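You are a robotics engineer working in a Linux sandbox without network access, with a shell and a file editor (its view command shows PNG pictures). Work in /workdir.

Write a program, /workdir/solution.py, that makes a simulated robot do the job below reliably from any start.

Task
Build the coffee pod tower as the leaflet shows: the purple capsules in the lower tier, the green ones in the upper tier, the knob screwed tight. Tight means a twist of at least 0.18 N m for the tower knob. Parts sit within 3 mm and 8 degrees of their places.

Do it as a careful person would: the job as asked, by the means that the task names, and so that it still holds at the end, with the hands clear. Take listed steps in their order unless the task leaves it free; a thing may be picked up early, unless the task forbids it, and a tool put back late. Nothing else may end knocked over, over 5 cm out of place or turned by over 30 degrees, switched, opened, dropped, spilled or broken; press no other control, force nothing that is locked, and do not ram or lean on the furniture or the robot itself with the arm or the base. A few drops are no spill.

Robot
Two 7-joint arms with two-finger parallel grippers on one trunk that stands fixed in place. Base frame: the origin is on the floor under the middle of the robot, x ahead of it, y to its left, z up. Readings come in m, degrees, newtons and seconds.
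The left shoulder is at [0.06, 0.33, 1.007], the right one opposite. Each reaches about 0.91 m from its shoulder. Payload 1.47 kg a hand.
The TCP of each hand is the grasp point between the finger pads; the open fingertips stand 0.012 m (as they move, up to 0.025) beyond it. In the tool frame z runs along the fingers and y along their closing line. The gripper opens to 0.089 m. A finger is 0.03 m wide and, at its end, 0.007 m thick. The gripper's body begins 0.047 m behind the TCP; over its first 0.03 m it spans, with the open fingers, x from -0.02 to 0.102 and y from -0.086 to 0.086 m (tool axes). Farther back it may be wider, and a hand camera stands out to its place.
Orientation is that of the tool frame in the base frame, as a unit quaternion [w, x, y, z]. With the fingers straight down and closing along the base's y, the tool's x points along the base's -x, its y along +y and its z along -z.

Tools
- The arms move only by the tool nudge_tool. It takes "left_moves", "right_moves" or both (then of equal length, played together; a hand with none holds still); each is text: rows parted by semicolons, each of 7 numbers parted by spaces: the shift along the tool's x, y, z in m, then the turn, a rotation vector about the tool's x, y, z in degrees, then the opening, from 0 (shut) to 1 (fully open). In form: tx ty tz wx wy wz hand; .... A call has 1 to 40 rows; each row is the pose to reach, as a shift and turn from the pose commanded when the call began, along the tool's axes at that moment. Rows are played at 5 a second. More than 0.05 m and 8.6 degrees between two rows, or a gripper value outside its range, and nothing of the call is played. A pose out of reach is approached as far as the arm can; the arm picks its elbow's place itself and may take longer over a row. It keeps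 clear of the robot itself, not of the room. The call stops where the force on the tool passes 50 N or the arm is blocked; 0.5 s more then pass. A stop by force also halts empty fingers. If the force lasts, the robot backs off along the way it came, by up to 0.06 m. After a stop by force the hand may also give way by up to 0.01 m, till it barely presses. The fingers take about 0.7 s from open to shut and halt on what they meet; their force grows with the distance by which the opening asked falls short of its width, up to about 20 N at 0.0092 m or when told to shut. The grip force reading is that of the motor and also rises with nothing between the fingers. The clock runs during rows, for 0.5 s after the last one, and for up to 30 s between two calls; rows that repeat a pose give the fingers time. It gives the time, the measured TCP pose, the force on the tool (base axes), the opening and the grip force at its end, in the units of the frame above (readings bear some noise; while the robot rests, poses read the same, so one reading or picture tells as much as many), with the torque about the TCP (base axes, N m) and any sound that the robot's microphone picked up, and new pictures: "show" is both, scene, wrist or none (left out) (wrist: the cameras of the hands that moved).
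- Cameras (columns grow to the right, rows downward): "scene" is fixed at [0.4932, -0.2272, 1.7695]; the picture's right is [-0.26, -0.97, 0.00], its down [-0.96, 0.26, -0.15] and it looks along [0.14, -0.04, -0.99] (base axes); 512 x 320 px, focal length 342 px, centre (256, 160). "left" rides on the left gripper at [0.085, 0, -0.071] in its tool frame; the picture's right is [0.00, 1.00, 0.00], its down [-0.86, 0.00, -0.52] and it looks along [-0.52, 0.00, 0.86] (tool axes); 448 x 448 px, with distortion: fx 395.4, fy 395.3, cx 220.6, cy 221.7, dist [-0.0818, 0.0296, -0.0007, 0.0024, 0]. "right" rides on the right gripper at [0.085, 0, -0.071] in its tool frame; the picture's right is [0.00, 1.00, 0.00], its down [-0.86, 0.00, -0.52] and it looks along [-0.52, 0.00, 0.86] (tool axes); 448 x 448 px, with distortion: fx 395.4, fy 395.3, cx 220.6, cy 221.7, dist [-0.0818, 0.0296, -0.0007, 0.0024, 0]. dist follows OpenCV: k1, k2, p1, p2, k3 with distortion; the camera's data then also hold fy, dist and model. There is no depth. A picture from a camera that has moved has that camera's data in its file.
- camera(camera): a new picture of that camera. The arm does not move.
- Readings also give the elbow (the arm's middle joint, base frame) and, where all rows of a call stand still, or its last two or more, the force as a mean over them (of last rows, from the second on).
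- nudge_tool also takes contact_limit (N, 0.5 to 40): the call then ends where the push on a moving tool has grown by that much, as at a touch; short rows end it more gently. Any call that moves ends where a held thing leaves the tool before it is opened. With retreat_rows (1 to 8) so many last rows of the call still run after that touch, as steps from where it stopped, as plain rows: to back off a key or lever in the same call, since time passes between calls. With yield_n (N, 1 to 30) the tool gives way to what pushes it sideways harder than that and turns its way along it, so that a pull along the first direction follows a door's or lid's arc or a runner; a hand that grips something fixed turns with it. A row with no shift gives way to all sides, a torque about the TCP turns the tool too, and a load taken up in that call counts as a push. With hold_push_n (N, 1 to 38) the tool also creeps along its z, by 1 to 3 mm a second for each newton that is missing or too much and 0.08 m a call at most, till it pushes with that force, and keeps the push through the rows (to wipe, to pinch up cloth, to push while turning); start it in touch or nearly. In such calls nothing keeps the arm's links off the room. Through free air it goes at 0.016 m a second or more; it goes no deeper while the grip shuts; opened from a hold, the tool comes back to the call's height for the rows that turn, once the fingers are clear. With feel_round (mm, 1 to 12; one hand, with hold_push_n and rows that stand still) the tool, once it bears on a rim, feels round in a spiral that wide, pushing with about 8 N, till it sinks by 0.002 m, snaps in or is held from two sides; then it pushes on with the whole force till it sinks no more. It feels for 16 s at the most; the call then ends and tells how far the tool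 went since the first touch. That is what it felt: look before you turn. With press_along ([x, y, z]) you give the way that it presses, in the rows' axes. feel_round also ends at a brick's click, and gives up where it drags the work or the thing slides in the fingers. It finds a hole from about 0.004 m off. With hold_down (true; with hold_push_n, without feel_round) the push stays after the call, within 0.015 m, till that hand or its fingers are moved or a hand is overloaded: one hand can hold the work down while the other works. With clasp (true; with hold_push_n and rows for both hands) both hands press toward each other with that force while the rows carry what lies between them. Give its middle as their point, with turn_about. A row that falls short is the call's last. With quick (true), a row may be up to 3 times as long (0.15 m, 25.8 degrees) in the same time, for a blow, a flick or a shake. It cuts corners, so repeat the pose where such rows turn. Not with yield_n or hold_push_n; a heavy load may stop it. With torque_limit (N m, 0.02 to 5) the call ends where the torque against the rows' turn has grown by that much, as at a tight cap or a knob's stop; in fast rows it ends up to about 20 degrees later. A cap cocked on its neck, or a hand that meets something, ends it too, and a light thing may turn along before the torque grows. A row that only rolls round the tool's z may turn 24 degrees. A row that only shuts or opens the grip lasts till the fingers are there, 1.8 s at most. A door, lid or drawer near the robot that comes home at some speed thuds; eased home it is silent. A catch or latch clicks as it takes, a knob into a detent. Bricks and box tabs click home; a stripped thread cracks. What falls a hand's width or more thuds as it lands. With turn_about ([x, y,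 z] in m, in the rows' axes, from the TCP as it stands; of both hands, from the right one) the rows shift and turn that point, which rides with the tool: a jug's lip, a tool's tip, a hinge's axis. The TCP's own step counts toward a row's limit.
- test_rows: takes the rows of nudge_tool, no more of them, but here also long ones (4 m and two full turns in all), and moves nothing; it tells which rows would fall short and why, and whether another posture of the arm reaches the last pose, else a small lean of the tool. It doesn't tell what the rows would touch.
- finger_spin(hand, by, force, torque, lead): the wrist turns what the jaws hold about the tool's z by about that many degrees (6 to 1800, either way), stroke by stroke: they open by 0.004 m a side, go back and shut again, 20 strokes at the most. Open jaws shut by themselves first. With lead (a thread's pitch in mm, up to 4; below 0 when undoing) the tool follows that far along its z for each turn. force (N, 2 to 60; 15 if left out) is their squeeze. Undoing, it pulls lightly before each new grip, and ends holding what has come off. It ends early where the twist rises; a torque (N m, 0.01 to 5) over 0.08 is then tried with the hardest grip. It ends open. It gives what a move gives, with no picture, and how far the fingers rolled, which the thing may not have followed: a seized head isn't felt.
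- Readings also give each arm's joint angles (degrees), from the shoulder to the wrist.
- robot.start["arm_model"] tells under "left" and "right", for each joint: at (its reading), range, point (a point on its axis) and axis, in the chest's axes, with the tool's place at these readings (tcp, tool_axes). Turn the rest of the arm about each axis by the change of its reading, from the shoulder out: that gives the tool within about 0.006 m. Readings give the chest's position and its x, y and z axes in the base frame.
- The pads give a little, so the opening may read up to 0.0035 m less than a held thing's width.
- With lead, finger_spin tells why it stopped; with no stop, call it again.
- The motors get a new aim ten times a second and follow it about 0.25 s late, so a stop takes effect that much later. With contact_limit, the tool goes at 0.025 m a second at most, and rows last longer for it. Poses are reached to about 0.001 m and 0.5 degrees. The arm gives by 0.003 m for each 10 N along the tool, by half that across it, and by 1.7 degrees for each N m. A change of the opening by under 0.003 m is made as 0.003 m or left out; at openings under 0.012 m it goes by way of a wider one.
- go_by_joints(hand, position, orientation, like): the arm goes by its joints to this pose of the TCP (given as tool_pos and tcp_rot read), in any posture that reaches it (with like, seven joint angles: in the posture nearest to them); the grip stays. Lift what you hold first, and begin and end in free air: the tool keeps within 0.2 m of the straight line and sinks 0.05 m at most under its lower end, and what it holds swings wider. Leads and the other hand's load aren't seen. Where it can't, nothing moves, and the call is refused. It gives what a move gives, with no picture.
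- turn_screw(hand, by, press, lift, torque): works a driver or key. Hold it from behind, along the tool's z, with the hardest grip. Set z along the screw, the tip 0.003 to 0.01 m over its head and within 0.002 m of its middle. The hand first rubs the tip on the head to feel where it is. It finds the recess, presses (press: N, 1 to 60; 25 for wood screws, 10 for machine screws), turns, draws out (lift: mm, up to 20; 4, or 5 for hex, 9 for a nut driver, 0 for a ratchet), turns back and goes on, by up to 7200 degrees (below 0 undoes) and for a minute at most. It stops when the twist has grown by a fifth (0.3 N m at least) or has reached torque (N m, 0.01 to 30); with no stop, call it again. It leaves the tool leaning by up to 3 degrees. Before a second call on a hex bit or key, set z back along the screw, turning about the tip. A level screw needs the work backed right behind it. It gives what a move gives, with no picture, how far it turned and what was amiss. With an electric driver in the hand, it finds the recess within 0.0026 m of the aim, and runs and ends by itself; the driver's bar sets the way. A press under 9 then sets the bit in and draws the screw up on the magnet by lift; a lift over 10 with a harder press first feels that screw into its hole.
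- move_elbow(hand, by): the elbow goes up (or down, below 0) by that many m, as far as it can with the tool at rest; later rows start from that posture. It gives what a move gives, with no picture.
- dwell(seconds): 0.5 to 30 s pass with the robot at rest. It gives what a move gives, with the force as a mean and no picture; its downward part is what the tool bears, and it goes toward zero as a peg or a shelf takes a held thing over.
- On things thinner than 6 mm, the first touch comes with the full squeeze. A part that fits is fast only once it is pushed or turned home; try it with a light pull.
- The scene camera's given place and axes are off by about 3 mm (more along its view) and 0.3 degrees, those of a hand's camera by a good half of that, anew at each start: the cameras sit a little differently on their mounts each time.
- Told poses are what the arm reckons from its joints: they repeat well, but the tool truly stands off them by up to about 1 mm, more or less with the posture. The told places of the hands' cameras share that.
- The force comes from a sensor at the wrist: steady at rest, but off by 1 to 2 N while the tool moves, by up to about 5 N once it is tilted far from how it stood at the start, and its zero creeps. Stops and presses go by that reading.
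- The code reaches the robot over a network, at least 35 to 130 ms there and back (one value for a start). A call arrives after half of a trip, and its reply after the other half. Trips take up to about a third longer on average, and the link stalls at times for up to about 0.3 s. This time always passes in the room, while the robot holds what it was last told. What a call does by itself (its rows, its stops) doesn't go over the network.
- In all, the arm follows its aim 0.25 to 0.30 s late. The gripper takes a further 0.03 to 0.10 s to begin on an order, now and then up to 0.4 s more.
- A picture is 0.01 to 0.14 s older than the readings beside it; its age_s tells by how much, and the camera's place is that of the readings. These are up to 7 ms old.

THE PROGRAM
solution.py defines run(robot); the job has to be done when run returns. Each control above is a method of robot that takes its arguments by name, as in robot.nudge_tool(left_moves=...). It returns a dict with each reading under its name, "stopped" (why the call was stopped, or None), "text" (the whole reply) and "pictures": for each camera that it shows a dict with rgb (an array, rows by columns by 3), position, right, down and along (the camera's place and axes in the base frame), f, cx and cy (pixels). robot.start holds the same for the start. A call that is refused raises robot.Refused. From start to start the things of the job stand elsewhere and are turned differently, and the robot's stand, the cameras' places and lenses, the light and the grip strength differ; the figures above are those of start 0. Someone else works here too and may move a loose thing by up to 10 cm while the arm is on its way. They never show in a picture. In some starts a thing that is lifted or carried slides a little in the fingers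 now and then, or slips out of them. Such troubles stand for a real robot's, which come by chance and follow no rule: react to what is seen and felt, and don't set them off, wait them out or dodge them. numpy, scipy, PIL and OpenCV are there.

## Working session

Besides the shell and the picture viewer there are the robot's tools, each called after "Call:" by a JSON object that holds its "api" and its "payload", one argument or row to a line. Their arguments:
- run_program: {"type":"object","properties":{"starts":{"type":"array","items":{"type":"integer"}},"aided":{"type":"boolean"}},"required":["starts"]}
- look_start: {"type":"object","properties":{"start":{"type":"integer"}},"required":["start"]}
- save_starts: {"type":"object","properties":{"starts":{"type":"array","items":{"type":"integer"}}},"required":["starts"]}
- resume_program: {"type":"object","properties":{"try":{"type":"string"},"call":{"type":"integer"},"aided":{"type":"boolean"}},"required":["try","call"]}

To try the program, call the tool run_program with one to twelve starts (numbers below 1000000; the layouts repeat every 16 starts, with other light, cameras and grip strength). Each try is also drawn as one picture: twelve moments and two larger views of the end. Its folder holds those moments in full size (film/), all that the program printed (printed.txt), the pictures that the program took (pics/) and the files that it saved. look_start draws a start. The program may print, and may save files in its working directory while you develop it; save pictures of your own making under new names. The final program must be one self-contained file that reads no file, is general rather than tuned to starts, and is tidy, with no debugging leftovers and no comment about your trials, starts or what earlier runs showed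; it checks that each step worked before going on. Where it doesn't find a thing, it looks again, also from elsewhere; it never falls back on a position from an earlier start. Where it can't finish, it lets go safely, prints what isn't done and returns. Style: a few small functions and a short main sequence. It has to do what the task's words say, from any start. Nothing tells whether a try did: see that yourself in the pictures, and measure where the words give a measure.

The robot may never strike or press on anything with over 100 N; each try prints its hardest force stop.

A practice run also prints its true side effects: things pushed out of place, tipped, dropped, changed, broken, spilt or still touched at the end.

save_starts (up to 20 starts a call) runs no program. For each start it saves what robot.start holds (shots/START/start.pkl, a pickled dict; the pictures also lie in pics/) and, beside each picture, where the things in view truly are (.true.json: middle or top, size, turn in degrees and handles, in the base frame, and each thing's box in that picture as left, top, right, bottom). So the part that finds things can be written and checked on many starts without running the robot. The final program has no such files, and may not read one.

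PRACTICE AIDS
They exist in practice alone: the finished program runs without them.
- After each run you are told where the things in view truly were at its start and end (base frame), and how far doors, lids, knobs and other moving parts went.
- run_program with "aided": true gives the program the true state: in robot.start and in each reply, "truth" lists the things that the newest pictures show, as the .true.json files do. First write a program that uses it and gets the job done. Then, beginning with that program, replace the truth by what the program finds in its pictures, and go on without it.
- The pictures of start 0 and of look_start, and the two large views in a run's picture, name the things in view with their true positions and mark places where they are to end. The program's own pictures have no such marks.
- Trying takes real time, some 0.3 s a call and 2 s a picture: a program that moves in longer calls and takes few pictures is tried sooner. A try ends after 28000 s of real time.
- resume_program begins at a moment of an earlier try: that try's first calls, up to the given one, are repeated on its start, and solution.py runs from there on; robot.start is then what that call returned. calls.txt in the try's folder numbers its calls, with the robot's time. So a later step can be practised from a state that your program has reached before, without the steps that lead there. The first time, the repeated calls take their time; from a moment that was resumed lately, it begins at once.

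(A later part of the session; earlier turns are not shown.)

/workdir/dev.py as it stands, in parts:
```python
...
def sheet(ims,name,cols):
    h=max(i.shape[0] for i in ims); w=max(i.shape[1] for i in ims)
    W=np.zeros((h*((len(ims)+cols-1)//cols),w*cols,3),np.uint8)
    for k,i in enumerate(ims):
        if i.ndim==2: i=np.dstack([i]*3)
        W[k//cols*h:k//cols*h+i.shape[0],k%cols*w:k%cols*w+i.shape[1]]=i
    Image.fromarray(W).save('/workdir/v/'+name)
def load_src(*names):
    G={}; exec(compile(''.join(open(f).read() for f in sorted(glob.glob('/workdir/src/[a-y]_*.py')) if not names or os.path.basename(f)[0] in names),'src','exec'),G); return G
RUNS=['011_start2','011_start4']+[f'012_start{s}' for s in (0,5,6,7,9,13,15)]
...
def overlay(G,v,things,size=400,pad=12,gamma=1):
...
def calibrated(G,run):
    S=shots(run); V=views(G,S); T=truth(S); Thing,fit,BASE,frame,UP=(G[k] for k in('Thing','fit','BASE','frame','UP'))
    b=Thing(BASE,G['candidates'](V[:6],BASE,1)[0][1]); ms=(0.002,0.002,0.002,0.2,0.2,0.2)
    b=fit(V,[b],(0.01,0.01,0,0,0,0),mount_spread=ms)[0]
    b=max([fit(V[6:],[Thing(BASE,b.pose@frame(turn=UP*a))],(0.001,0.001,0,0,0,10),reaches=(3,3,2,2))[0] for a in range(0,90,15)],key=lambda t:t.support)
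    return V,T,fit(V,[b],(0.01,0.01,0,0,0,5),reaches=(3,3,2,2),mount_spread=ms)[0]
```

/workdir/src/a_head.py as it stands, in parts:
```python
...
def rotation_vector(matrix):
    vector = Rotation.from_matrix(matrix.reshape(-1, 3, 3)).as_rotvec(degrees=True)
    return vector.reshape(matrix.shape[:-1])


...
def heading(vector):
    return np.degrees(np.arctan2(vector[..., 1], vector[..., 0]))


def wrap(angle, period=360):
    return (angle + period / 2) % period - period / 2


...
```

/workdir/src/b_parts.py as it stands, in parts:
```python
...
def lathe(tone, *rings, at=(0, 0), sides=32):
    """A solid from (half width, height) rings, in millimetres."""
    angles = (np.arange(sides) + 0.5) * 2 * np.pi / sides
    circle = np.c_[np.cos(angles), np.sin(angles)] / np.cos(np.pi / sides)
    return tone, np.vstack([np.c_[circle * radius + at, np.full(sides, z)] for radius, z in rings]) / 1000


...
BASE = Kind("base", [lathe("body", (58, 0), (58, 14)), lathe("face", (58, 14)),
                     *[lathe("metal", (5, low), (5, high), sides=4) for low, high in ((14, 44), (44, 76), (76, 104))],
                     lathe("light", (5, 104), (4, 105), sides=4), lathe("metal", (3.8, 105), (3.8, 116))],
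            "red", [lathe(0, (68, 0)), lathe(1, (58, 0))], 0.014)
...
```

View /workdir/v/a.png

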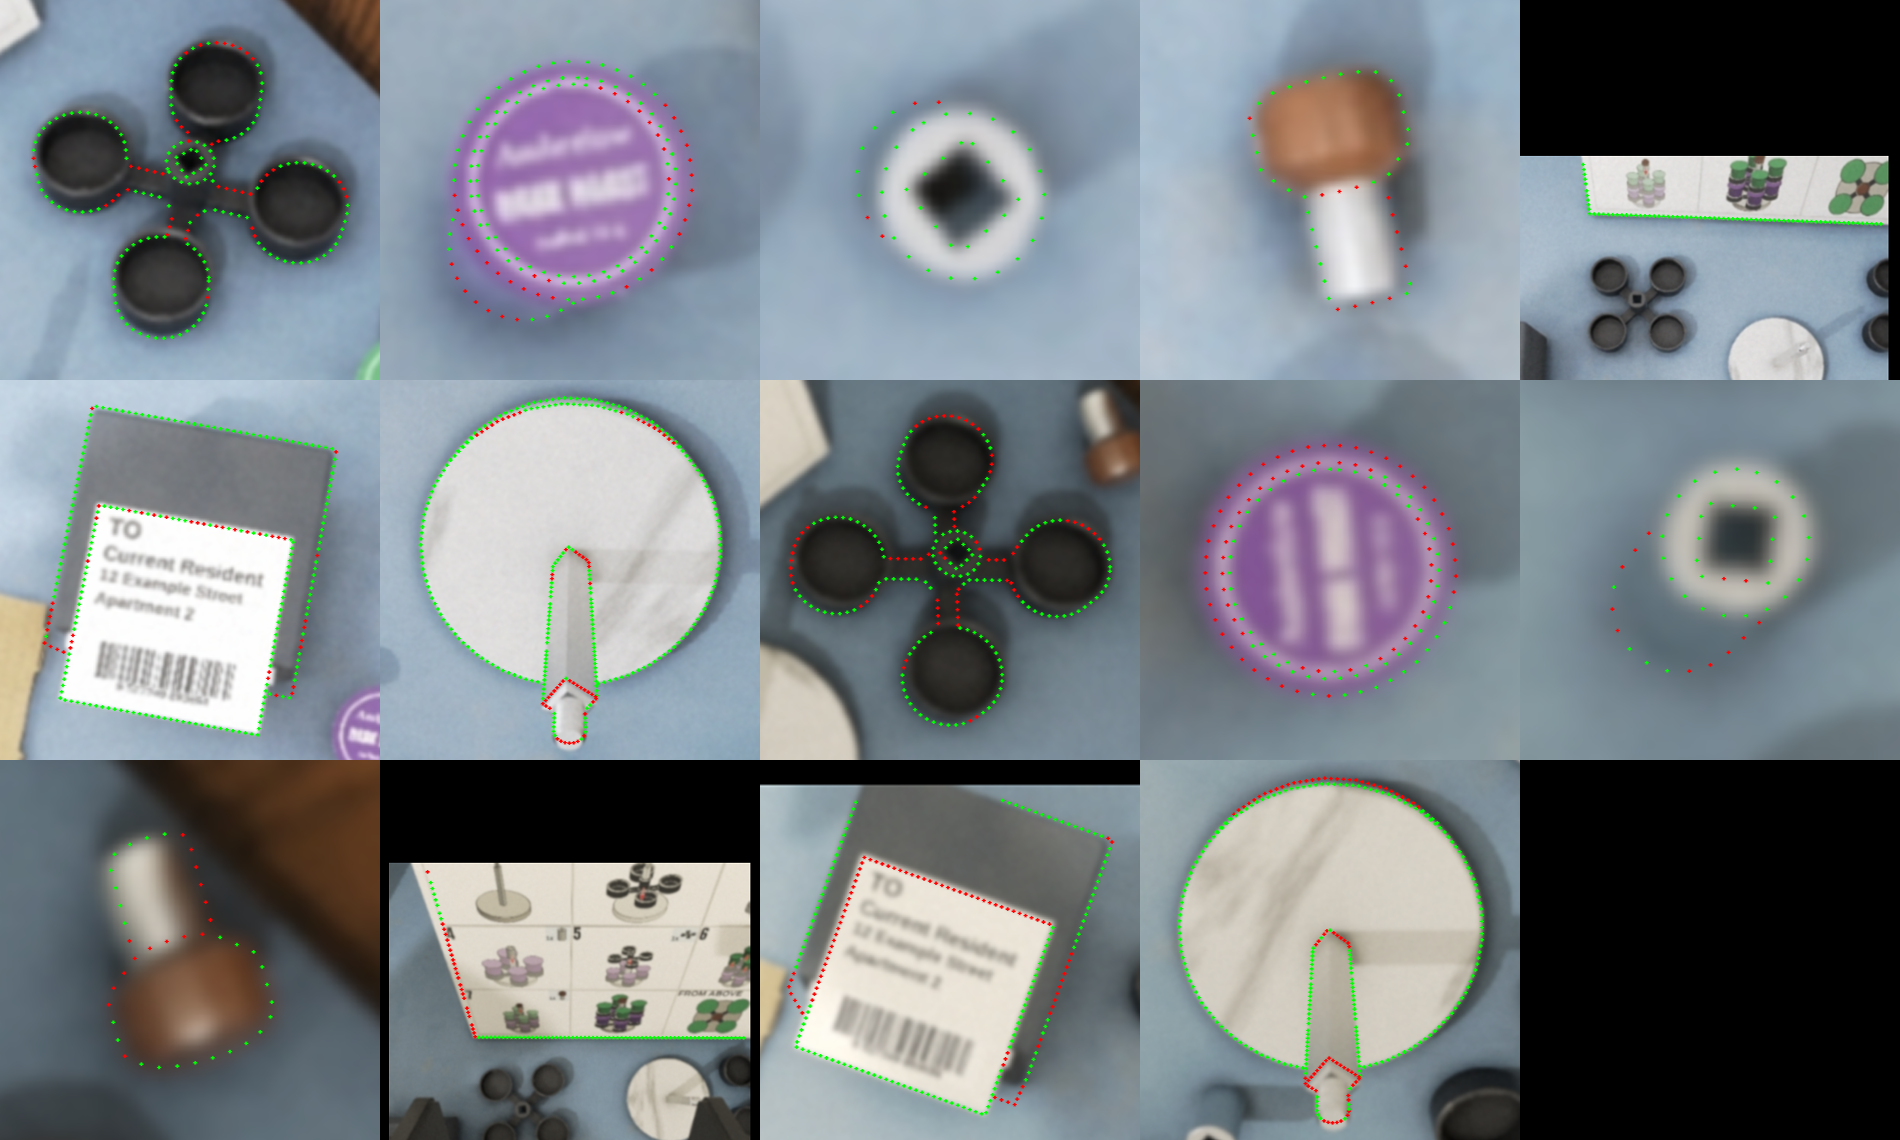

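```bash
cd /workdir && sed -i 's|circle = np.c_\[np.cos(angles), np.sin(angles)\] / np.cos(np.pi / sides)|circle = np.c_[np.cos(angles), np.sin(angles)] * (np.sqrt(2) if sides == 4 else 1.003)|' src/b_parts.py && cat > t.py <<'EOF'
from dev import *
import time
G=load_src(); globals().update({k:v for k,v in G.items() if k[0]!='_' and k not in('views','view')})
D=[calibrated(G,r) for r in RUNS[2:]]
def solids(d):
    return [lathe("body", (58, 0), (58, d['zs'])), lathe("face", (d['r'], d['z'])),
      *[lathe("metal", (d['p'], low), (d['p'], high), sides=4) for low, high in ((d['z'], 44), (44, 76), (76, d['sh']))],
      lathe("light", (d['p'], d['sh']), (d['p2'], d['sh2']), sides=4), lathe("metal", (d['s'], d['sh2']), (d['s'], d['t0']),(d['s2'],d['t'])),lathe("light",(d['s2'],d['t']))]
ms=(0.002,0.002,0.002,0.2,0.2,0.2)
def score(d,show=False):
    BASE.solids=solids(d); tot=0
    for V,T,b in D:
        V[0].arm.mount=np.eye(4) if show else V[0].arm.m0
        f=fit(V,[b],(0.01,0.01,0,0,0,5),reaches=(7,5,3,3,2) if show else (3,2),mount_spread=ms)[0]; tot+=f.support
        if show:
            V[0].arm.m0=M=V[0].arm.mount; b.pose=f.pose; tb=[t for t in T if 'base' in t['name']][0]
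            if show>1: print('  %.2f'%f.support,np.round((b.pose[:2,3]-tb['centre'][:2])*1000,1),'yaw %.1f'%wrap(heading(b.pose[:3,0])-tb['yaw'],90),np.round(M[:3,3]*1000,1),np.round(rotation_vector(M[:3,:3]),2))
    return tot/len(D)
d=dict(zs=13,r=57.5,z=14,p=5,sh=103,p2=3.7,sh2=105,s=3.7,t0=116,s2=3,t=117)
score(d,1)
for rnd,h in enumerate((1,1,0.5,0.5,0.25)):
    best=score(d)
    for k in d:
        if k=='t': continue
        st=h*(0.4 if k in('p','p2','s','s2','r') else 1)
        for sg in (1,-1):
            e={**d,k:round(d[k]+sg*st,2)}; s=score(e)
            if s>best: best=s; d=e; break
    print(round(best,3),d); score(d,1)
score(d,2)
ims=[]
for V,T,b in D[::2]:
    for v in V[7:9]:
        im=overlay(G,v,[b],1400); ims.append(im[1000:,500:900])
sheet(ims,'a.png',4)
EOF
time python3 t.py
```

```text
0.699 {'zs': 14, 'r': 57.9, 'z': 14, 'p': 5, 'sh': 104, 'p2': 3.7, 'sh2': 106, 's': 3.7, 't0': 116, 's2': 3, 't': 117}
0.74 {'zs': 13, 'r': 57.9, 'z': 13, 'p': 5, 'sh': 104, 'p2': 3.7, 'sh2': 106, 's': 4.1, 't0': 115, 's2': 3, 't': 117}
0.758 {'zs': 13, 'r': 58.1, 'z': 12.5, 'p': 5, 'sh': 103.5, 'p2': 3.5, 'sh2': 105.5, 's': 4.1, 't0': 114.5, 's2': 3.2, 't': 117}
0.765 {'zs': 12.5, 'r': 58.1, 'z': 12.0, 'p': 5, 'sh': 103.5, 'p2': 3.3, 'sh2': 105.5, 's': 4.1, 't0': 114.5, 's2': 3.2, 't': 117}
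0.766 {'zs': 12.5, 'r': 58.1, 'z': 12.25, 'p': 5, 'sh': 103.5, 'p2': 3.3, 'sh2': 105.75, 's': 4.1, 't0': 114.75, 's2': 3.2, 't': 117}
  0.78 [ 0.4 -0.3] yaw 0.6 [ 1.1 -2.8 -0.6] [-0.09  0.1   0.03]
  0.74 [-0.1 -0.3] yaw -0.4 [ 0.9 -1.4  0.3] [-0.05  0.11  0.06]
  0.77 [-0.5 -0.1] yaw 0.5 [ 0.3 -1.1  0.2] [-0.05 -0.07 -0.13]
  0.77 [0.7 0.5] yaw 0.1 [-0.6 -1.  -2.3] [-0.07  0.04  0.11]
  0.77 [ 0.3 -0.3] yaw -0.3 [-0.1 -1.8 -2.6] [-0.09  0.12 -0.02]
  0.72 [-0.7 -0.4] yaw -0.2 [-0.2 -0.5 -2.4] [-0.06 -0.02 -0.18]
  0.77 [0.9 0.6] yaw -1.6 [ 0.6 -0.4 -0.8] [-0.03  0.12  0.06]
real	0m32.411s
user	0m32.408s
sys	0m0.409s
```

View /workdir/v/a.png

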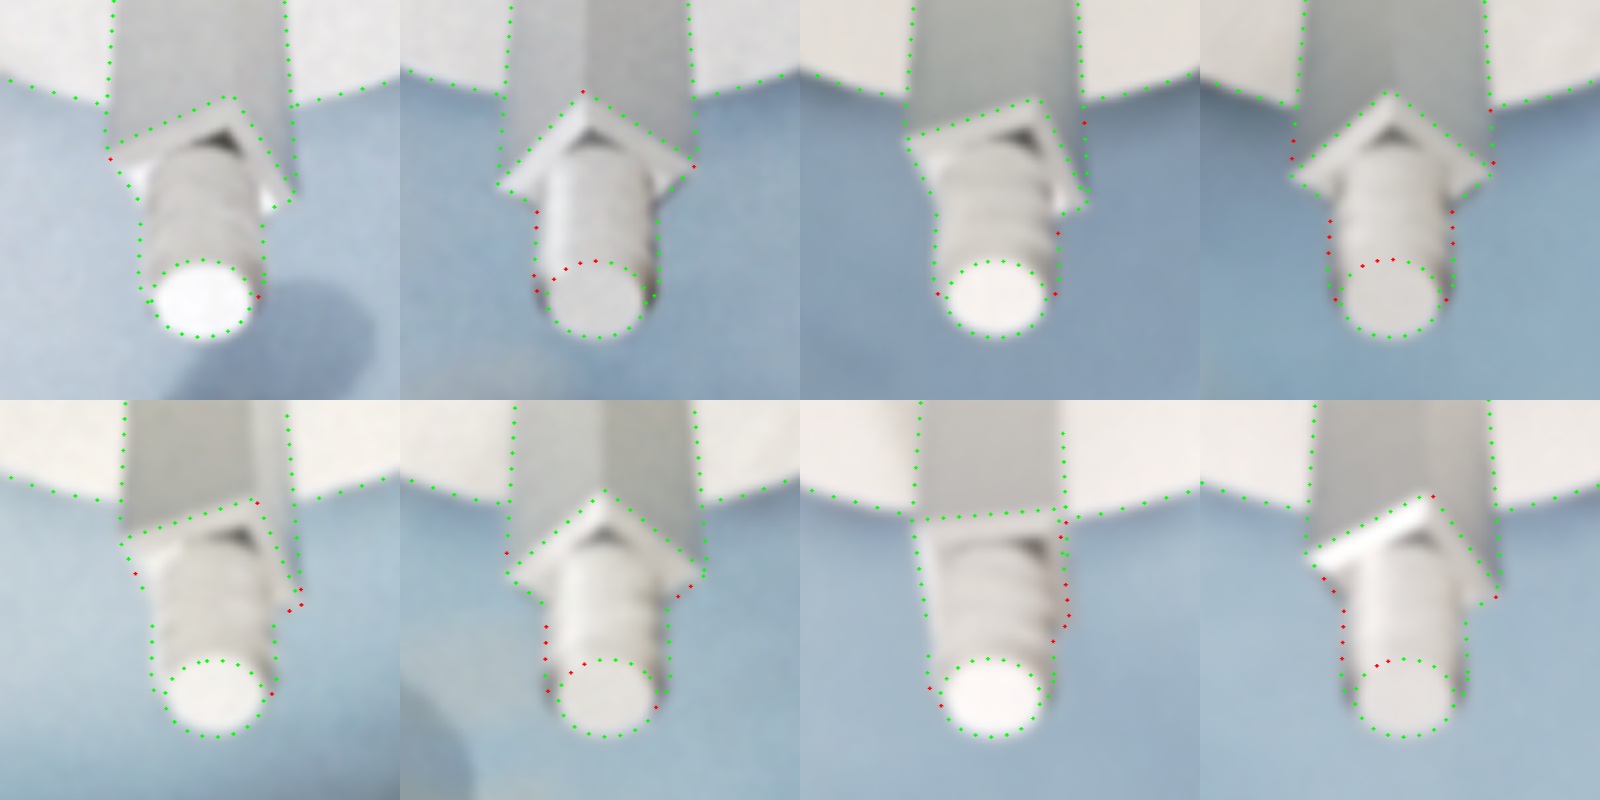

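```bash
cd /workdir && ls && ls src && cat src/a_head.py src/b_hand.py src/b_parts.py
```

```text
dev.py
e1.py
e2.py
e3.py
e4.py
e5.py
e6.py
e7.py
e8.py
e9.py
fake.py
kin.py
lib0.py
lib1.py
mont.py
pics
runs
short.sh
shots
solution.py
src
start0
t.py
t2.py
truth.py
v
viz.py
a_head.py
b_hand.py
b_parts.py
b_sight.py
c_arm.py
e10.py
z_dev.py
"""Builds the coffee pod tower. Lengths are in metres, angles in degrees.

A hand pose is (x, y, z, yaw, lean): yaw is the side to which its camera stands out, and lean
swings the fingers from straight down toward that side. A part's pose is a 4 x 4 matrix whose
origin is the middle of the face that the part stands on.
"""
from dataclasses import dataclass

import cv2
import numpy as np
from scipy import ndimage
from scipy.spatial.transform import Rotation

TABLE = 0.74
TRAVEL = 0.94
FULL_OPENING = 0.089
SWING = 38
UP = np.array([0.0, 0.0, 1.0])
RISE = np.array([0.0, 0.0, 1.0, 0.0, 0.0])


class Failed(Exception):
    """A step did not work."""


# ---------------------------------------------------------------- geometry

def rotation(vector):
    vector = np.radians(vector)
    return Rotation.from_rotvec(vector.reshape(-1, 3)).as_matrix().reshape(*vector.shape, 3)


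def rotation_vector(matrix):
    vector = Rotation.from_matrix(matrix.reshape(-1, 3, 3)).as_rotvec(degrees=True)
    return vector.reshape(matrix.shape[:-1])


def frame(position=(0, 0, 0), turn=(0, 0, 0)):
    position, turn = np.broadcast_arrays(position, turn)
    pose = np.zeros((*position.shape[:-1], 4, 4))
    pose[..., :3, :3], pose[..., :3, 3], pose[..., 3, 3] = rotation(turn), position, 1
    return pose


def moved(pose, points):
    return points @ np.swapaxes(pose[..., :3, :3], -1, -2) + pose[..., None, :3, 3]


def tool_frame(hand):
    hand = np.asarray(hand, float)
    return (frame(hand[..., :3], hand[..., 3:4] * UP) @ frame(turn=(180, 0, 0))
            @ frame(turn=hand[..., 4:5] * (0, 1, 0)))


def unit(vector):
    return vector / (np.linalg.norm(vector, axis=-1, keepdims=True) + 1e-12)


def heading(vector):
    return np.degrees(np.arctan2(vector[..., 1], vector[..., 0]))


def wrap(angle, period=360):
    return (angle + period / 2) % period - period / 2


def distance(a, b):
    return np.linalg.norm(a[..., :2, 3] - b[..., :2, 3], axis=-1)


def steps(start, corners, stride=0.04, turn=8.0):
    """Hand poses along straight lines through the corners."""
    path = []
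    for end in corners:
        change = end - start
        count = max(np.linalg.norm(change[..., :3], axis=-1).max() / stride,
                    np.linalg.norm(change[..., 3:], axis=-1).max() / turn)
        if count > 1e-6:
            path += [start + change * k / np.ceil(count) for k in range(1, int(np.ceil(count)) + 1)]
        start = end
    return path


def fingertip(width):
    """How far the fingertips stand beyond the TCP."""
    return np.interp(width, (0.03, 0.05, 0.062, 0.089), (0.025, 0.023, 0.0207, 0.013))


def hand_boxes(width):
    """The hand at an opening, as boxes in the tool's frame; the first six are its fingers."""
    gap, tip, knuckle = width * 500, fingertip(width) * 1000, 54 + width * 370
    fingers = [((-15, 15), (gap, gap + 7), (tip - 12, tip)), ((-15, 15), (gap, gap + 11), (tip - 30, tip - 12)),
               ((-15, 15), (gap, gap + 24), (tip - 60, tip - 30))]
    boxes = [(x, np.multiply(y, side), z) for x, y, z in fingers for side in (-1, 1)]
    boxes += [((-16, 16), (-knuckle, knuckle), (-80, -45)), ((-22, 22), (-52, 52), (-80, -45)),
              ((-38, 38), (-52, 52), (-180, -80)), ((-58, -34), (-18, 18), (-120, -80)),
              ((70, 112), (-17, 17), (-102, -61)), ((37, 75), (-10, 10), (-125, -90))]
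    return [box("", *sides)[1] for sides in boxes]


# ---------------------------------------------------------------- the things, as convex solids

# The colour step from outside a solid to inside it; a step of zero stands for any change.
STEPS = {"dark": (-0.6, -0.6, -0.6), "light": (0.6, 0.6, 0.6), "hole": (-0.6, -0.6, -0.6),
         "brown": (0.7, 0, -0.7), "body": (0, 0, 0), "face": (0, 0, 0), "metal": (0, 0, 0)}


def lathe(tone, *rings, at=(0, 0), sides=32):
    """A solid from (half width, height) rings, in millimetres."""
    angles = (np.arange(sides) + 0.5) * 2 * np.pi / sides
    circle = np.c_[np.cos(angles), np.sin(angles)] * (np.sqrt(2) if sides == 4 else 1.003)
    return tone, np.vstack([np.c_[circle * radius + at, np.full(sides, z)] for radius, z in rings]) / 1000


def box(tone, x, y, z, turn=0):
    corners = np.stack(np.meshgrid(x, y, z), -1).reshape(-1, 3) / 1000
    return tone, corners @ rotation(turn * UP).T


CUPS = 54.0 * np.array([(1, 1), (-1, 1), (-1, -1), (1, -1)]) / np.sqrt(2)
CAPSULE = [lathe("body", (17.5, 0), (22, 43)), lathe("face", (25, 45)),
           lathe("light", (21.6, 45)), lathe("dark", (20.2, 45))]


@dataclass(eq=False)
class Kind:
    name: str
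    solids: list
    colour: str           # the layer of a picture in which it stands out ...
    pattern: list         # ... as these flat solids, each with its value
    level: float          # ... at this height over the table
    turns: tuple = (0,)   # turns to try, where it isn't round
    width: float = 0.0    # between the fingers
    hold: float = 0.0     # where the fingertips go on its axis
    lying: tuple = ()     # on its side: the height of its origin and the rise of its axis

    @property
    def height(self):
        return max(corners[:, 2].max() for _, corners in self.solids)


BASE = Kind("base", [lathe("body", (58, 0), (58, 14)), lathe("face", (58, 14)),
                     *[lathe("metal", (5, low), (5, high), sides=4) for low, high in ((14, 44), (44, 76), (76, 104))],
                     lathe("light", (5, 104), (4, 105), sides=4), lathe("metal", (3.8, 105), (3.8, 116))],
            "red", [lathe(0, (68, 0)), lathe(1, (58, 0))], 0.014)
TIER = Kind("tier", [*[box("dark", (-40, 40), (-4, 4), (0, 8), turn) for turn in (45, 135)],
                     *[lathe("dark", (22, 0), (22, 16), at=cup) for cup in CUPS],
                     lathe("dark", (11, 0), (11, 30)), lathe("face", (11, 30)), lathe("hole", (5.5, 30), sides=4)],
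            "grey", [lathe(0, (80, 0)), lathe(-1, (14, 0)), *[lathe(-1, (22, 0), at=cup) for cup in CUPS]], 0.012,
            tuple(range(0, 90, 10)), 0.022, 0.019)
SPACER = Kind("spacer", [lathe("metal", (11, 0), (11, 32)), lathe("face", (11, 32)), lathe("hole", (5.5, 32), sides=4)],
              "red", [lathe(0, (18, 0)), lathe(1, (11, 0)), lathe(-2, (6, 0))], 0.032, (0, 30, 60), 0.022, 0.020, (0.011, 0))
KNOB = Kind("knob", [lathe("metal", (8, 0), (8, 23)), lathe("brown", (9, 23), (15, 29), (15, 40), (12, 43))],
            "brown", [lathe(0, (26, 0)), lathe(1, (13, 0))], 0.022, (0,), 0.030, 0.025, (0.015, 0))
PURPLE, GREEN = (Kind(f"{colour} capsule", CAPSULE, colour, [lathe(0, (35, 0)), lathe(1, (25, 0))], 0.040,
                      (0,), 0.050, 0.030, (0.0173, 9.5)) for colour in ("purple", "green"))
LEAFLET = Kind("leaflet", [("light", np.array([(z * 0.7 + back, y, z) for y in (-0.21, 0.21) for back in (0, 0.003)
                                               for z in (low, low + 0.0265)])) for low in np.arange(10) * 0.0265],
               "red", [box(0, (-12, 12), (-250, 250), 0), box(1, (0, 12), (-210, 210), 0)], 0.004, tuple(range(-30, 31, 2)))
FEEDER = Kind("label feeder", [box("dark", (-59, 59), (-60, 60), (0, 75)), box("light", (-83.5, 11.5), (-47.5, 47.5), (75,))],
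              "red", [box(0, (-95, 70), (-72, 72), 0), box(-1, (-59, 59), (-60, 60), 0), box(1, (-83.5, 11.5), (-47.5, 47.5), 0)],
              0.075, tuple(range(0, 360, 10)))


@dataclass(eq=False)
class Thing:
    kind: Kind
    pose: np.ndarray
    support: float = 0.0  # the share of its outline that the pictures bear out

    @property
    def solids(self):
        return [(tone, moved(self.pose, corners)) for tone, corners in self.kind.solids]

    @property
    def middle(self):
        return self.pose @ frame(UP * self.kind.height / 2)

    @property
    def tilt(self):
        return np.degrees(np.arccos(np.clip(self.pose[2, 2], -1, 1)))
```

```bash
cd /workdir && cat src/b_sight.py src/c_arm.py src/z_dev.py
```

```text
# ---------------------------------------------------------------- seeing

CELL = 0.002
MAP_CORNER, MAP_SHAPE = np.array([0.1, -0.8]), (550, 750)


def cells(points):
    """Places on the table map, as (column, row)."""
    return ((points[..., :2] - MAP_CORNER) / CELL)[..., ::-1]


def paint(canvas, pixels, value):
    hull = cv2.convexHull(np.round(pixels * 16).astype(np.int32))
    return cv2.fillConvexPoly(canvas, hull, float(value), shift=4)


class View:
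    """A new picture from a hand's camera, freed of distortion."""

    def __init__(self, arm):
        picture = arm.robot.camera(camera=arm.side)["pictures"][arm.side]
        self.arm, self.tool, self.gap = arm, arm.tool, arm.width / 2
        self.told = np.eye(4)
        self.told[:3] = np.array([picture[key] for key in ("right", "down", "along", "position")]).T
        self.lens = np.array([[picture["f"], 0, picture["cx"]], [0, picture["fy"], picture["cy"]], [0, 0, 1]])
        rgb = cv2.undistort(picture["rgb"].astype(np.float32), self.lens, np.array(picture["dist"]))
        self.rgb = cv2.GaussianBlur(rgb, (0, 0), 0.8)
        self.free = np.ones(rgb.shape[:2], np.uint8)
        for corners in hand_boxes(arm.width)[:6]:
            paint(self.free, self.project(moved(self.tool, corners)), 0)
        self.free = cv2.erode(self.free, np.ones((7, 7)), borderValue=0)
        self.hidden = []

    @property
    def camera(self):
        return self.told @ self.arm.mount

    def project(self, points, motion=np.eye(4), slip=np.eye(4)):
        pixels = moved(np.linalg.inv(self.camera @ slip) @ motion, points) @ self.lens.T
        return pixels[..., :2] / np.maximum(pixels[..., 2:], 0.01)

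    def layer(self, colour):
        red, green, blue = np.log(self.rgb + 25).transpose(2, 0, 1)
        if colour in ("red", "grey"):
            light = red if colour == "red" else green
            return light - np.median(light[self.free > 0])
        tints = {"purple": np.minimum(red, blue) - green, "green": green - np.maximum(red, blue),
                 "brown": np.minimum(red - green, (red - blue) / 2), "blue": (blue - red) / 2}
        return np.clip(tints[colour], 0, 0.25) * 3


def table_map(views, colour, level):
    """The mean of the views' layers, laid on a level plane; and where any of them shows it."""
    total, count = np.zeros((2, *MAP_SHAPE), np.float32)
    plane = np.array([[0, CELL, MAP_CORNER[0]], [CELL, 0, MAP_CORNER[1]], [0, 0, TABLE + level], [0, 0, 1]])
    for view in views:
        warp = view.lens @ (np.linalg.inv(view.camera) @ plane)[:3]
        seen = cv2.warpPerspective(np.dstack([view.layer(colour) * view.free, view.free]), warp, MAP_SHAPE[::-1],
                                   flags=cv2.INTER_LINEAR | cv2.WARP_INVERSE_MAP)
        total += seen[..., 0]
        count += seen[..., 1]
    return total / np.maximum(count, 1), count > 0


def outline(view, solids):
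    """Points on the visible edges of the solids, with their normals in the picture and their colour steps."""
    eye = view.camera[2, 3]
    edges, hulls = [], []
    for index, (tone, corners) in enumerate(sorted(solids, key=lambda s: -round(eye - s[1][:, 2].max(), 4)) + view.hidden):
        pixels = view.project(corners)
        first = cv2.convexHull(pixels.astype(np.float32), returnPoints=False)[:, 0]
        second = np.roll(first, -1)
        sides = pixels[second] - pixels[first]
        normals = unit(sides[:, ::-1] * (1, -1))
        hulls.append((index, tone, pixels[first], normals))
        if index < len(solids):
            ends = np.r_[0, np.cumsum(np.linalg.norm(sides, axis=1))]
            side, share = np.divmod(np.interp(np.arange(1, ends[-1], max(3, ends[-1] / 150)), ends, range(len(ends))), 1)
            side = side.astype(int)
            points = corners[first[side]] + (corners[second[side]] - corners[first[side]]) * share[:, None]
            edges.append((points, normals[side], np.full(len(side), index), np.full(len(side), tone, "U8")))
    points, normals, owners, tones = map(np.concatenate, zip(*edges))
    pixels = view.project(points)
    inside = ((pixels > 6) & (pixels < np.array(view.free.shape[::-1]) - 7)).all(axis=1)
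    between = abs(moved(np.linalg.inv(view.tool), points)[:, 1]) < view.gap + 0.002
    keep = inside & (between | (view.free[tuple((pixels * inside[:, None]).astype(int).T[::-1])] > 0))
    for index, tone, corners, outward in hulls:
        depth = (pixels @ outward.T - (corners * outward).sum(axis=1)).max(axis=1)
        keep &= (depth > 0.7) | (owners == index) | ((owners > index) & (tones != tone))
    return points[keep], normals[keep], np.array([STEPS[tone] for tone in tones[keep]]).reshape(-1, 3)


def find_edges(view, pixels, normals, steps, reach):
    """How far along each normal the picture has such an edge, and how strong that is."""
    offsets = np.arange(-reach - 1, reach + 1.1, 0.5)
    places = (pixels[:, None] + normals[:, None] * offsets[:, None]).astype(np.float32)
    profile = cv2.remap(view.rgb, places, None, cv2.INTER_LINEAR, borderMode=cv2.BORDER_REPLICATE)
    change, offsets = (profile[:, :-4] - profile[:, 4:]) / 2, offsets[2:-2]
    strength = np.where(steps.any(axis=1)[:, None], (change * steps[:, None]).sum(-1), np.linalg.norm(change, axis=-1))
    peaks = (strength >= np.roll(strength, 1, 1)) & (strength >= np.roll(strength, -1, 1)) & (abs(offsets) < reach)
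    best = (peaks * np.sqrt(np.maximum(strength, 0)) * (1 - 0.6 * (offsets / reach) ** 2)).argmax(axis=1)
    before, peak, after = (strength[np.arange(len(best)), (best + k) % len(offsets)] for k in (-1, 0, 1))
    shift = 0.25 * (after - before) / np.maximum(2 * peak - before - after, 1e-3)
    return offsets[best] + np.clip(shift, -0.25, 0.25), np.clip(peak / 3 - 0.5, 0, 1) * (best > 0)


def fit(views, things, spread, pivot=None, reaches=(10, 7, 5, 3, 3), mount_spread=(0,) * 6):
    """Shifts and turns the things together till their outlines lie on the pictures' edges.

    spread is the expected error along and about the pivot's axes. With mount_spread, the camera's
    place on its hand is corrected too.
    """
    pivot = frame(things[0].middle[:3, 3]) if pivot is None else pivot
    spread, change = np.r_[spread, mount_spread], np.zeros(12)
    solids = [solid for thing in things for solid in thing.solids]
    for reach in reaches:
        trials = (change + np.vstack([np.zeros(12), np.eye(12) / 100])) * spread
        nudges = frame(trials[:, 6:9], trials[:, 9:])
        motions = pivot @ frame(trials[:, :3], trials[:, 3:6]) @ np.linalg.inv(pivot)
        found = [(np.zeros((1, 12)), [0], [0])]
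        for view in views:
            seen_as = view.camera @ np.linalg.inv(view.camera @ nudges[0]) @ motions[0]
            points, normals, steps = outline(view, [(tone, moved(seen_as, corners)) for tone, corners in solids])
            if len(points) > 10:
                pixels = view.project(moved(np.linalg.inv(seen_as), points), motions, nudges)
                found.append((((pixels[1:] - pixels[0]) * normals).sum(-1).T * 100,
                              *find_edges(view, pixels[0], normals, steps, reach)))
        slopes, misses, weights = map(np.concatenate, zip(*found))
        step = np.zeros(12)
        for _ in range(4):
            left = misses - slopes @ step
            weighted = slopes.T * weights / (1 + (3 * left / reach) ** 2) ** 2 * min(1, 100 / len(weights))
            step = np.linalg.solve(weighted @ slopes + np.eye(12), weighted @ misses - change)
        change += step
    change *= spread
    views[0].arm.mount = views[0].arm.mount @ frame(change[6:9], change[9:])
    motion = pivot @ frame(change[:3], change[3:6]) @ np.linalg.inv(pivot)
    support = (weights * np.exp(-(left / 1.5) ** 2)).sum() / max(len(weights), 40)
    return [Thing(thing.kind, motion @ thing.pose, support) for thing in things]


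ON_TABLE = (0.01, 0.01, 0, 0, 0, 20)


def best_fit(views, guesses, spread=ON_TABLE, pivot=None):
    return max((fit(views, [guess], spread, pivot)[0] for guess in guesses), key=lambda thing: thing.support)


def candidates(views, kind, count):
    """The places, with a turn, where the table map looks most like the kind's pattern."""
    layer, seen = table_map(views, kind.colour, kind.level)
    layer += 0.04 * (-1.0) ** np.add.outer(*map(np.arange, MAP_SHAPE)).astype(np.float32)
    scores = []
    for turn in kind.turns:
        shapes = [(value, (corners @ rotation(turn * UP).T)[:, 1::-1] / CELL) for value, corners in kind.pattern]
        half = int(abs(shapes[0][1]).max()) + 1
        pattern, mask = np.zeros((2, 2 * half + 1, 2 * half + 1), np.float32)
        for value, pixels in shapes:
            paint(pattern, pixels + half, value)
            paint(mask, pixels + half, 1)
        mask /= mask.sum()
        pattern = (pattern - (pattern * mask).sum()) * mask
        variance = cv2.filter2D(layer ** 2, -1, mask) - cv2.filter2D(layer, -1, mask) ** 2
        scores.append(cv2.filter2D(layer, -1, pattern) / np.sqrt(variance * (pattern ** 2 / (mask + 1e-9)).sum()) * seen)
    score = np.max(scores, axis=0)
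    peaks = np.argwhere((score == ndimage.maximum_filter(score, 21)) & (score > 0.3))
    peaks = sorted(map(tuple, peaks), key=lambda peak: -score[peak])[:count]
    return [(score[peak], frame((*(MAP_CORNER + np.array(peak) * CELL), TABLE),
                                UP * kind.turns[np.argmax([each[peak] for each in scores])])) for peak in peaks]


# ---------------------------------------------------------------- the arms

class Arm:
    def __init__(self, robot, side):
        self.robot, self.side = robot, side
        self.outward = 1 if side == "left" else -1
        self.model = {key: np.array(value) for key, value in robot.start["arm_model"][side].items()}
        self.chest = np.array(robot.start["chest position"])
        self.shoulder = self.chest + self.model["point"][0]
        self.mount = np.eye(4)
        self.read(robot.start)
        self.opening = self.width

    def read(self, reply):
        w, x, y, z = reply[f"{self.side}_tcp_rot"]
        self.tool = frame(reply[f"{self.side}_tool_pos"], Rotation.from_quat([x, y, z, w]).as_rotvec(degrees=True))
        self.width = reply[f"{self.side}_width"]
        self.joints = np.array(reply[f"{self.side}_joint angles"])
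        position = self.tool[:3, 3]
        rough_yaw = heading(position - self.shoulder) + self.outward * self.joints[6]
        yaw = rough_yaw + wrap(heading(self.tool[:3, 1]) + 90 - rough_yaw)
        self.hand = np.array([*position, yaw, np.degrees(np.arctan2(self.tool[2, 0], -self.tool[2, 2]))])
        return reply

    def call(self, control, **arguments):
        return self.read(getattr(self.robot, control)(**arguments))

    def play(self, path, **options):
        shifts = np.linalg.inv(self.tool) @ tool_frame(path)
        rows = np.c_[shifts[:, :3, 3], rotation_vector(shifts[:, :3, :3]),
                     np.full(len(path), min(self.opening / FULL_OPENING, 1))]
        text = "; ".join(" ".join(f"{value:.5f}" for value in row) for row in rows)
        return self.call("nudge_tool", **{f"{self.side}_moves": text}, **options)["stopped"]

    def move(self, *corners, stride=0.04):
        """Goes through free air, in stretches over which the elbow stays swung inward."""
        path = np.array(steps(self.hand, corners, stride) + [corners[-1]])
        while len(path):
            swing, _, drop = self.elbow(self.links(self.joints)[1])
            if swing > 0 and abs(swing - SWING) > 10 and abs(drop) > 0.01:
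                self.call("move_elbow", hand=self.side, by=-float(drop))
            swings = self.elbow(self.links(self.predict(self.joints, path[:40]))[1])[0]
            fine = (abs(swings - SWING) < 20) | (swing <= 0)
            fine &= abs(path[:40, 3:] - self.hand[3:]).sum(axis=1) < 165
            count = max(int(np.cumprod(fine).sum()), min(2, len(path)))
            stopped = self.play(path[:count])
            if stopped or np.linalg.norm((self.hand - path[count - 1]) / (0.008, 0.008, 0.008, 4, 4)) > 1:
                raise Failed(stopped or f"the {self.side} hand fell short of its pose")
            path = path[count:]

    def grip(self, opening):
        self.opening = opening
        self.play([self.hand])

    def links(self, joints):
        """The tool's frame, and a point on each joint's axis with that axis."""
        turned = frame(np.broadcast_to(self.chest, (*joints.shape[:-1], 3)))
        points, axes = [], []
        for k, (point, axis) in enumerate(zip(self.model["point"], self.model["axis"])):
            points.append(turned[..., :3, :3] @ point + turned[..., :3, 3])
            axes.append(turned[..., :3, :3] @ axis)
            turn = (joints[..., k:k + 1] - self.model["at"][k]) * axis
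            turned = turned @ frame(point, turn) @ frame(-point)
        tool = turned @ frame(self.model["tcp"], rotation_vector(self.model["tool_axes"].T))
        return tool, np.stack(points, -2), np.stack(axes, -2)

    def elbow(self, points):
        """The elbow's swing toward the robot's middle, its shift per radian, and its drop to SWING."""
        shoulder, elbow, wrist = points[..., 0, :], points[..., 3, :], points[..., 4, :]
        axis = unit(wrist - shoulder)
        inward = unit(np.cross(axis, UP)) * self.outward
        upward = unit(UP - axis * axis[..., 2:])
        across, above = (((elbow - shoulder) * way).sum(-1) for way in (inward, upward))
        drop = upward[..., 2] * (above - np.hypot(across, above) * np.cos(np.radians(SWING)))
        return np.degrees(np.arctan2(across, above)), inward * above[..., None] - upward * across[..., None], drop

    def predict(self, joints, path, keep_swing=False):
        """The joint angles along a path: the arm makes the least joint motion that gets there."""
        history = []
        for hand in path:
            tool, points, axes = self.links(joints)
            goal = tool_frame(hand)
            turn = rotation_vector(goal[..., :3, :3] @ np.swapaxes(tool[..., :3, :3], -1, -2))
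            error = np.concatenate([goal[..., :3, 3] - tool[..., :3, 3], np.radians(turn)], -1)
            effect = np.concatenate([np.cross(axes, tool[..., None, :3, 3] - points), axes], -1)
            if keep_swing:
                swing, shift, _ = self.elbow(points)
                along = (np.cross(axes, points[..., 3:4, :] - points) * unit(shift)[..., None, :]).sum(-1)
                effect = np.concatenate([effect, (along * (np.arange(7) < 3))[..., None]], -1)
                missing = np.radians(SWING - swing) * np.linalg.norm(shift, axis=-1)
                error = np.concatenate([error, missing[..., None] / 2], -1)
            square = np.swapaxes(effect, -1, -2) @ effect + 1e-4 * np.eye(effect.shape[-1])
            joints = joints + np.degrees(effect @ np.linalg.solve(square, error[..., None]))[..., 0]
            history.append(joints)
        return np.array(history)

# ---- dev harness
import pickle as _pk, time as _time, traceback as _tb
np.set_printoptions(precision=4, suppress=True, linewidth=250)
_LOG = []
def log(*a):
    _LOG.append(' '.join(str(x) for x in a))
def _strip(r):
    r = dict(r); r['pictures'] = {k: {a: b for a, b in p.items() if a != 'rgb'} for k, p in (r.get('pictures') or {}).items()}
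    return r
class _Proxy:
    def __init__(s, r): s._r = r; s.start = r.start; s.Refused = r.Refused; s.calls = [('start', {}, _strip(r.start))]
    def __getattr__(s, name):
        def f(**k):
            r = getattr(s._r, name)(**k); s.calls.append((name, k, _strip(r)))
            side = k.get('hand') or k.get('camera') or ('left' if 'left_moves' in k else 'right')
            if name == 'camera': log('#%d' % (len(s.calls) - 1), 'camera', side); return r
            opt = {a: (len(b.split(';')) if 'moves' in a else np.round(b, 3).tolist() if not isinstance(b, str) else b) for a, b in k.items()}
            note = [l for l in r['text'].split('\n') if not l.startswith(('left_', 'right_', 't:', 'chest', 'right joints', 'left joints'))]
            log('#%d' % (len(s.calls) - 1), name[:5], *opt.values(), 't', r['t'], r[side + '_tool_pos'], np.round(r[side + '_joint angles']).astype(int).tolist(), 'ey', r[side + '_elbow'][1], 'F', r[side + '_wrist_force'][2], 'w', r[side + '_width'], note or '')
            return r
        return f
_run = run
def run(robot):
    p = _Proxy(robot); t0 = _time.time()
    try: _run(p)
    except Exception:
        log(_tb.format_exc()); raise
    finally:
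        log('real time', _time.time() - t0)
        _pk.dump(p.calls, open('calls.pkl', 'wb')); open('log.txt', 'w').write('\n'.join(_LOG) + '\n')
```

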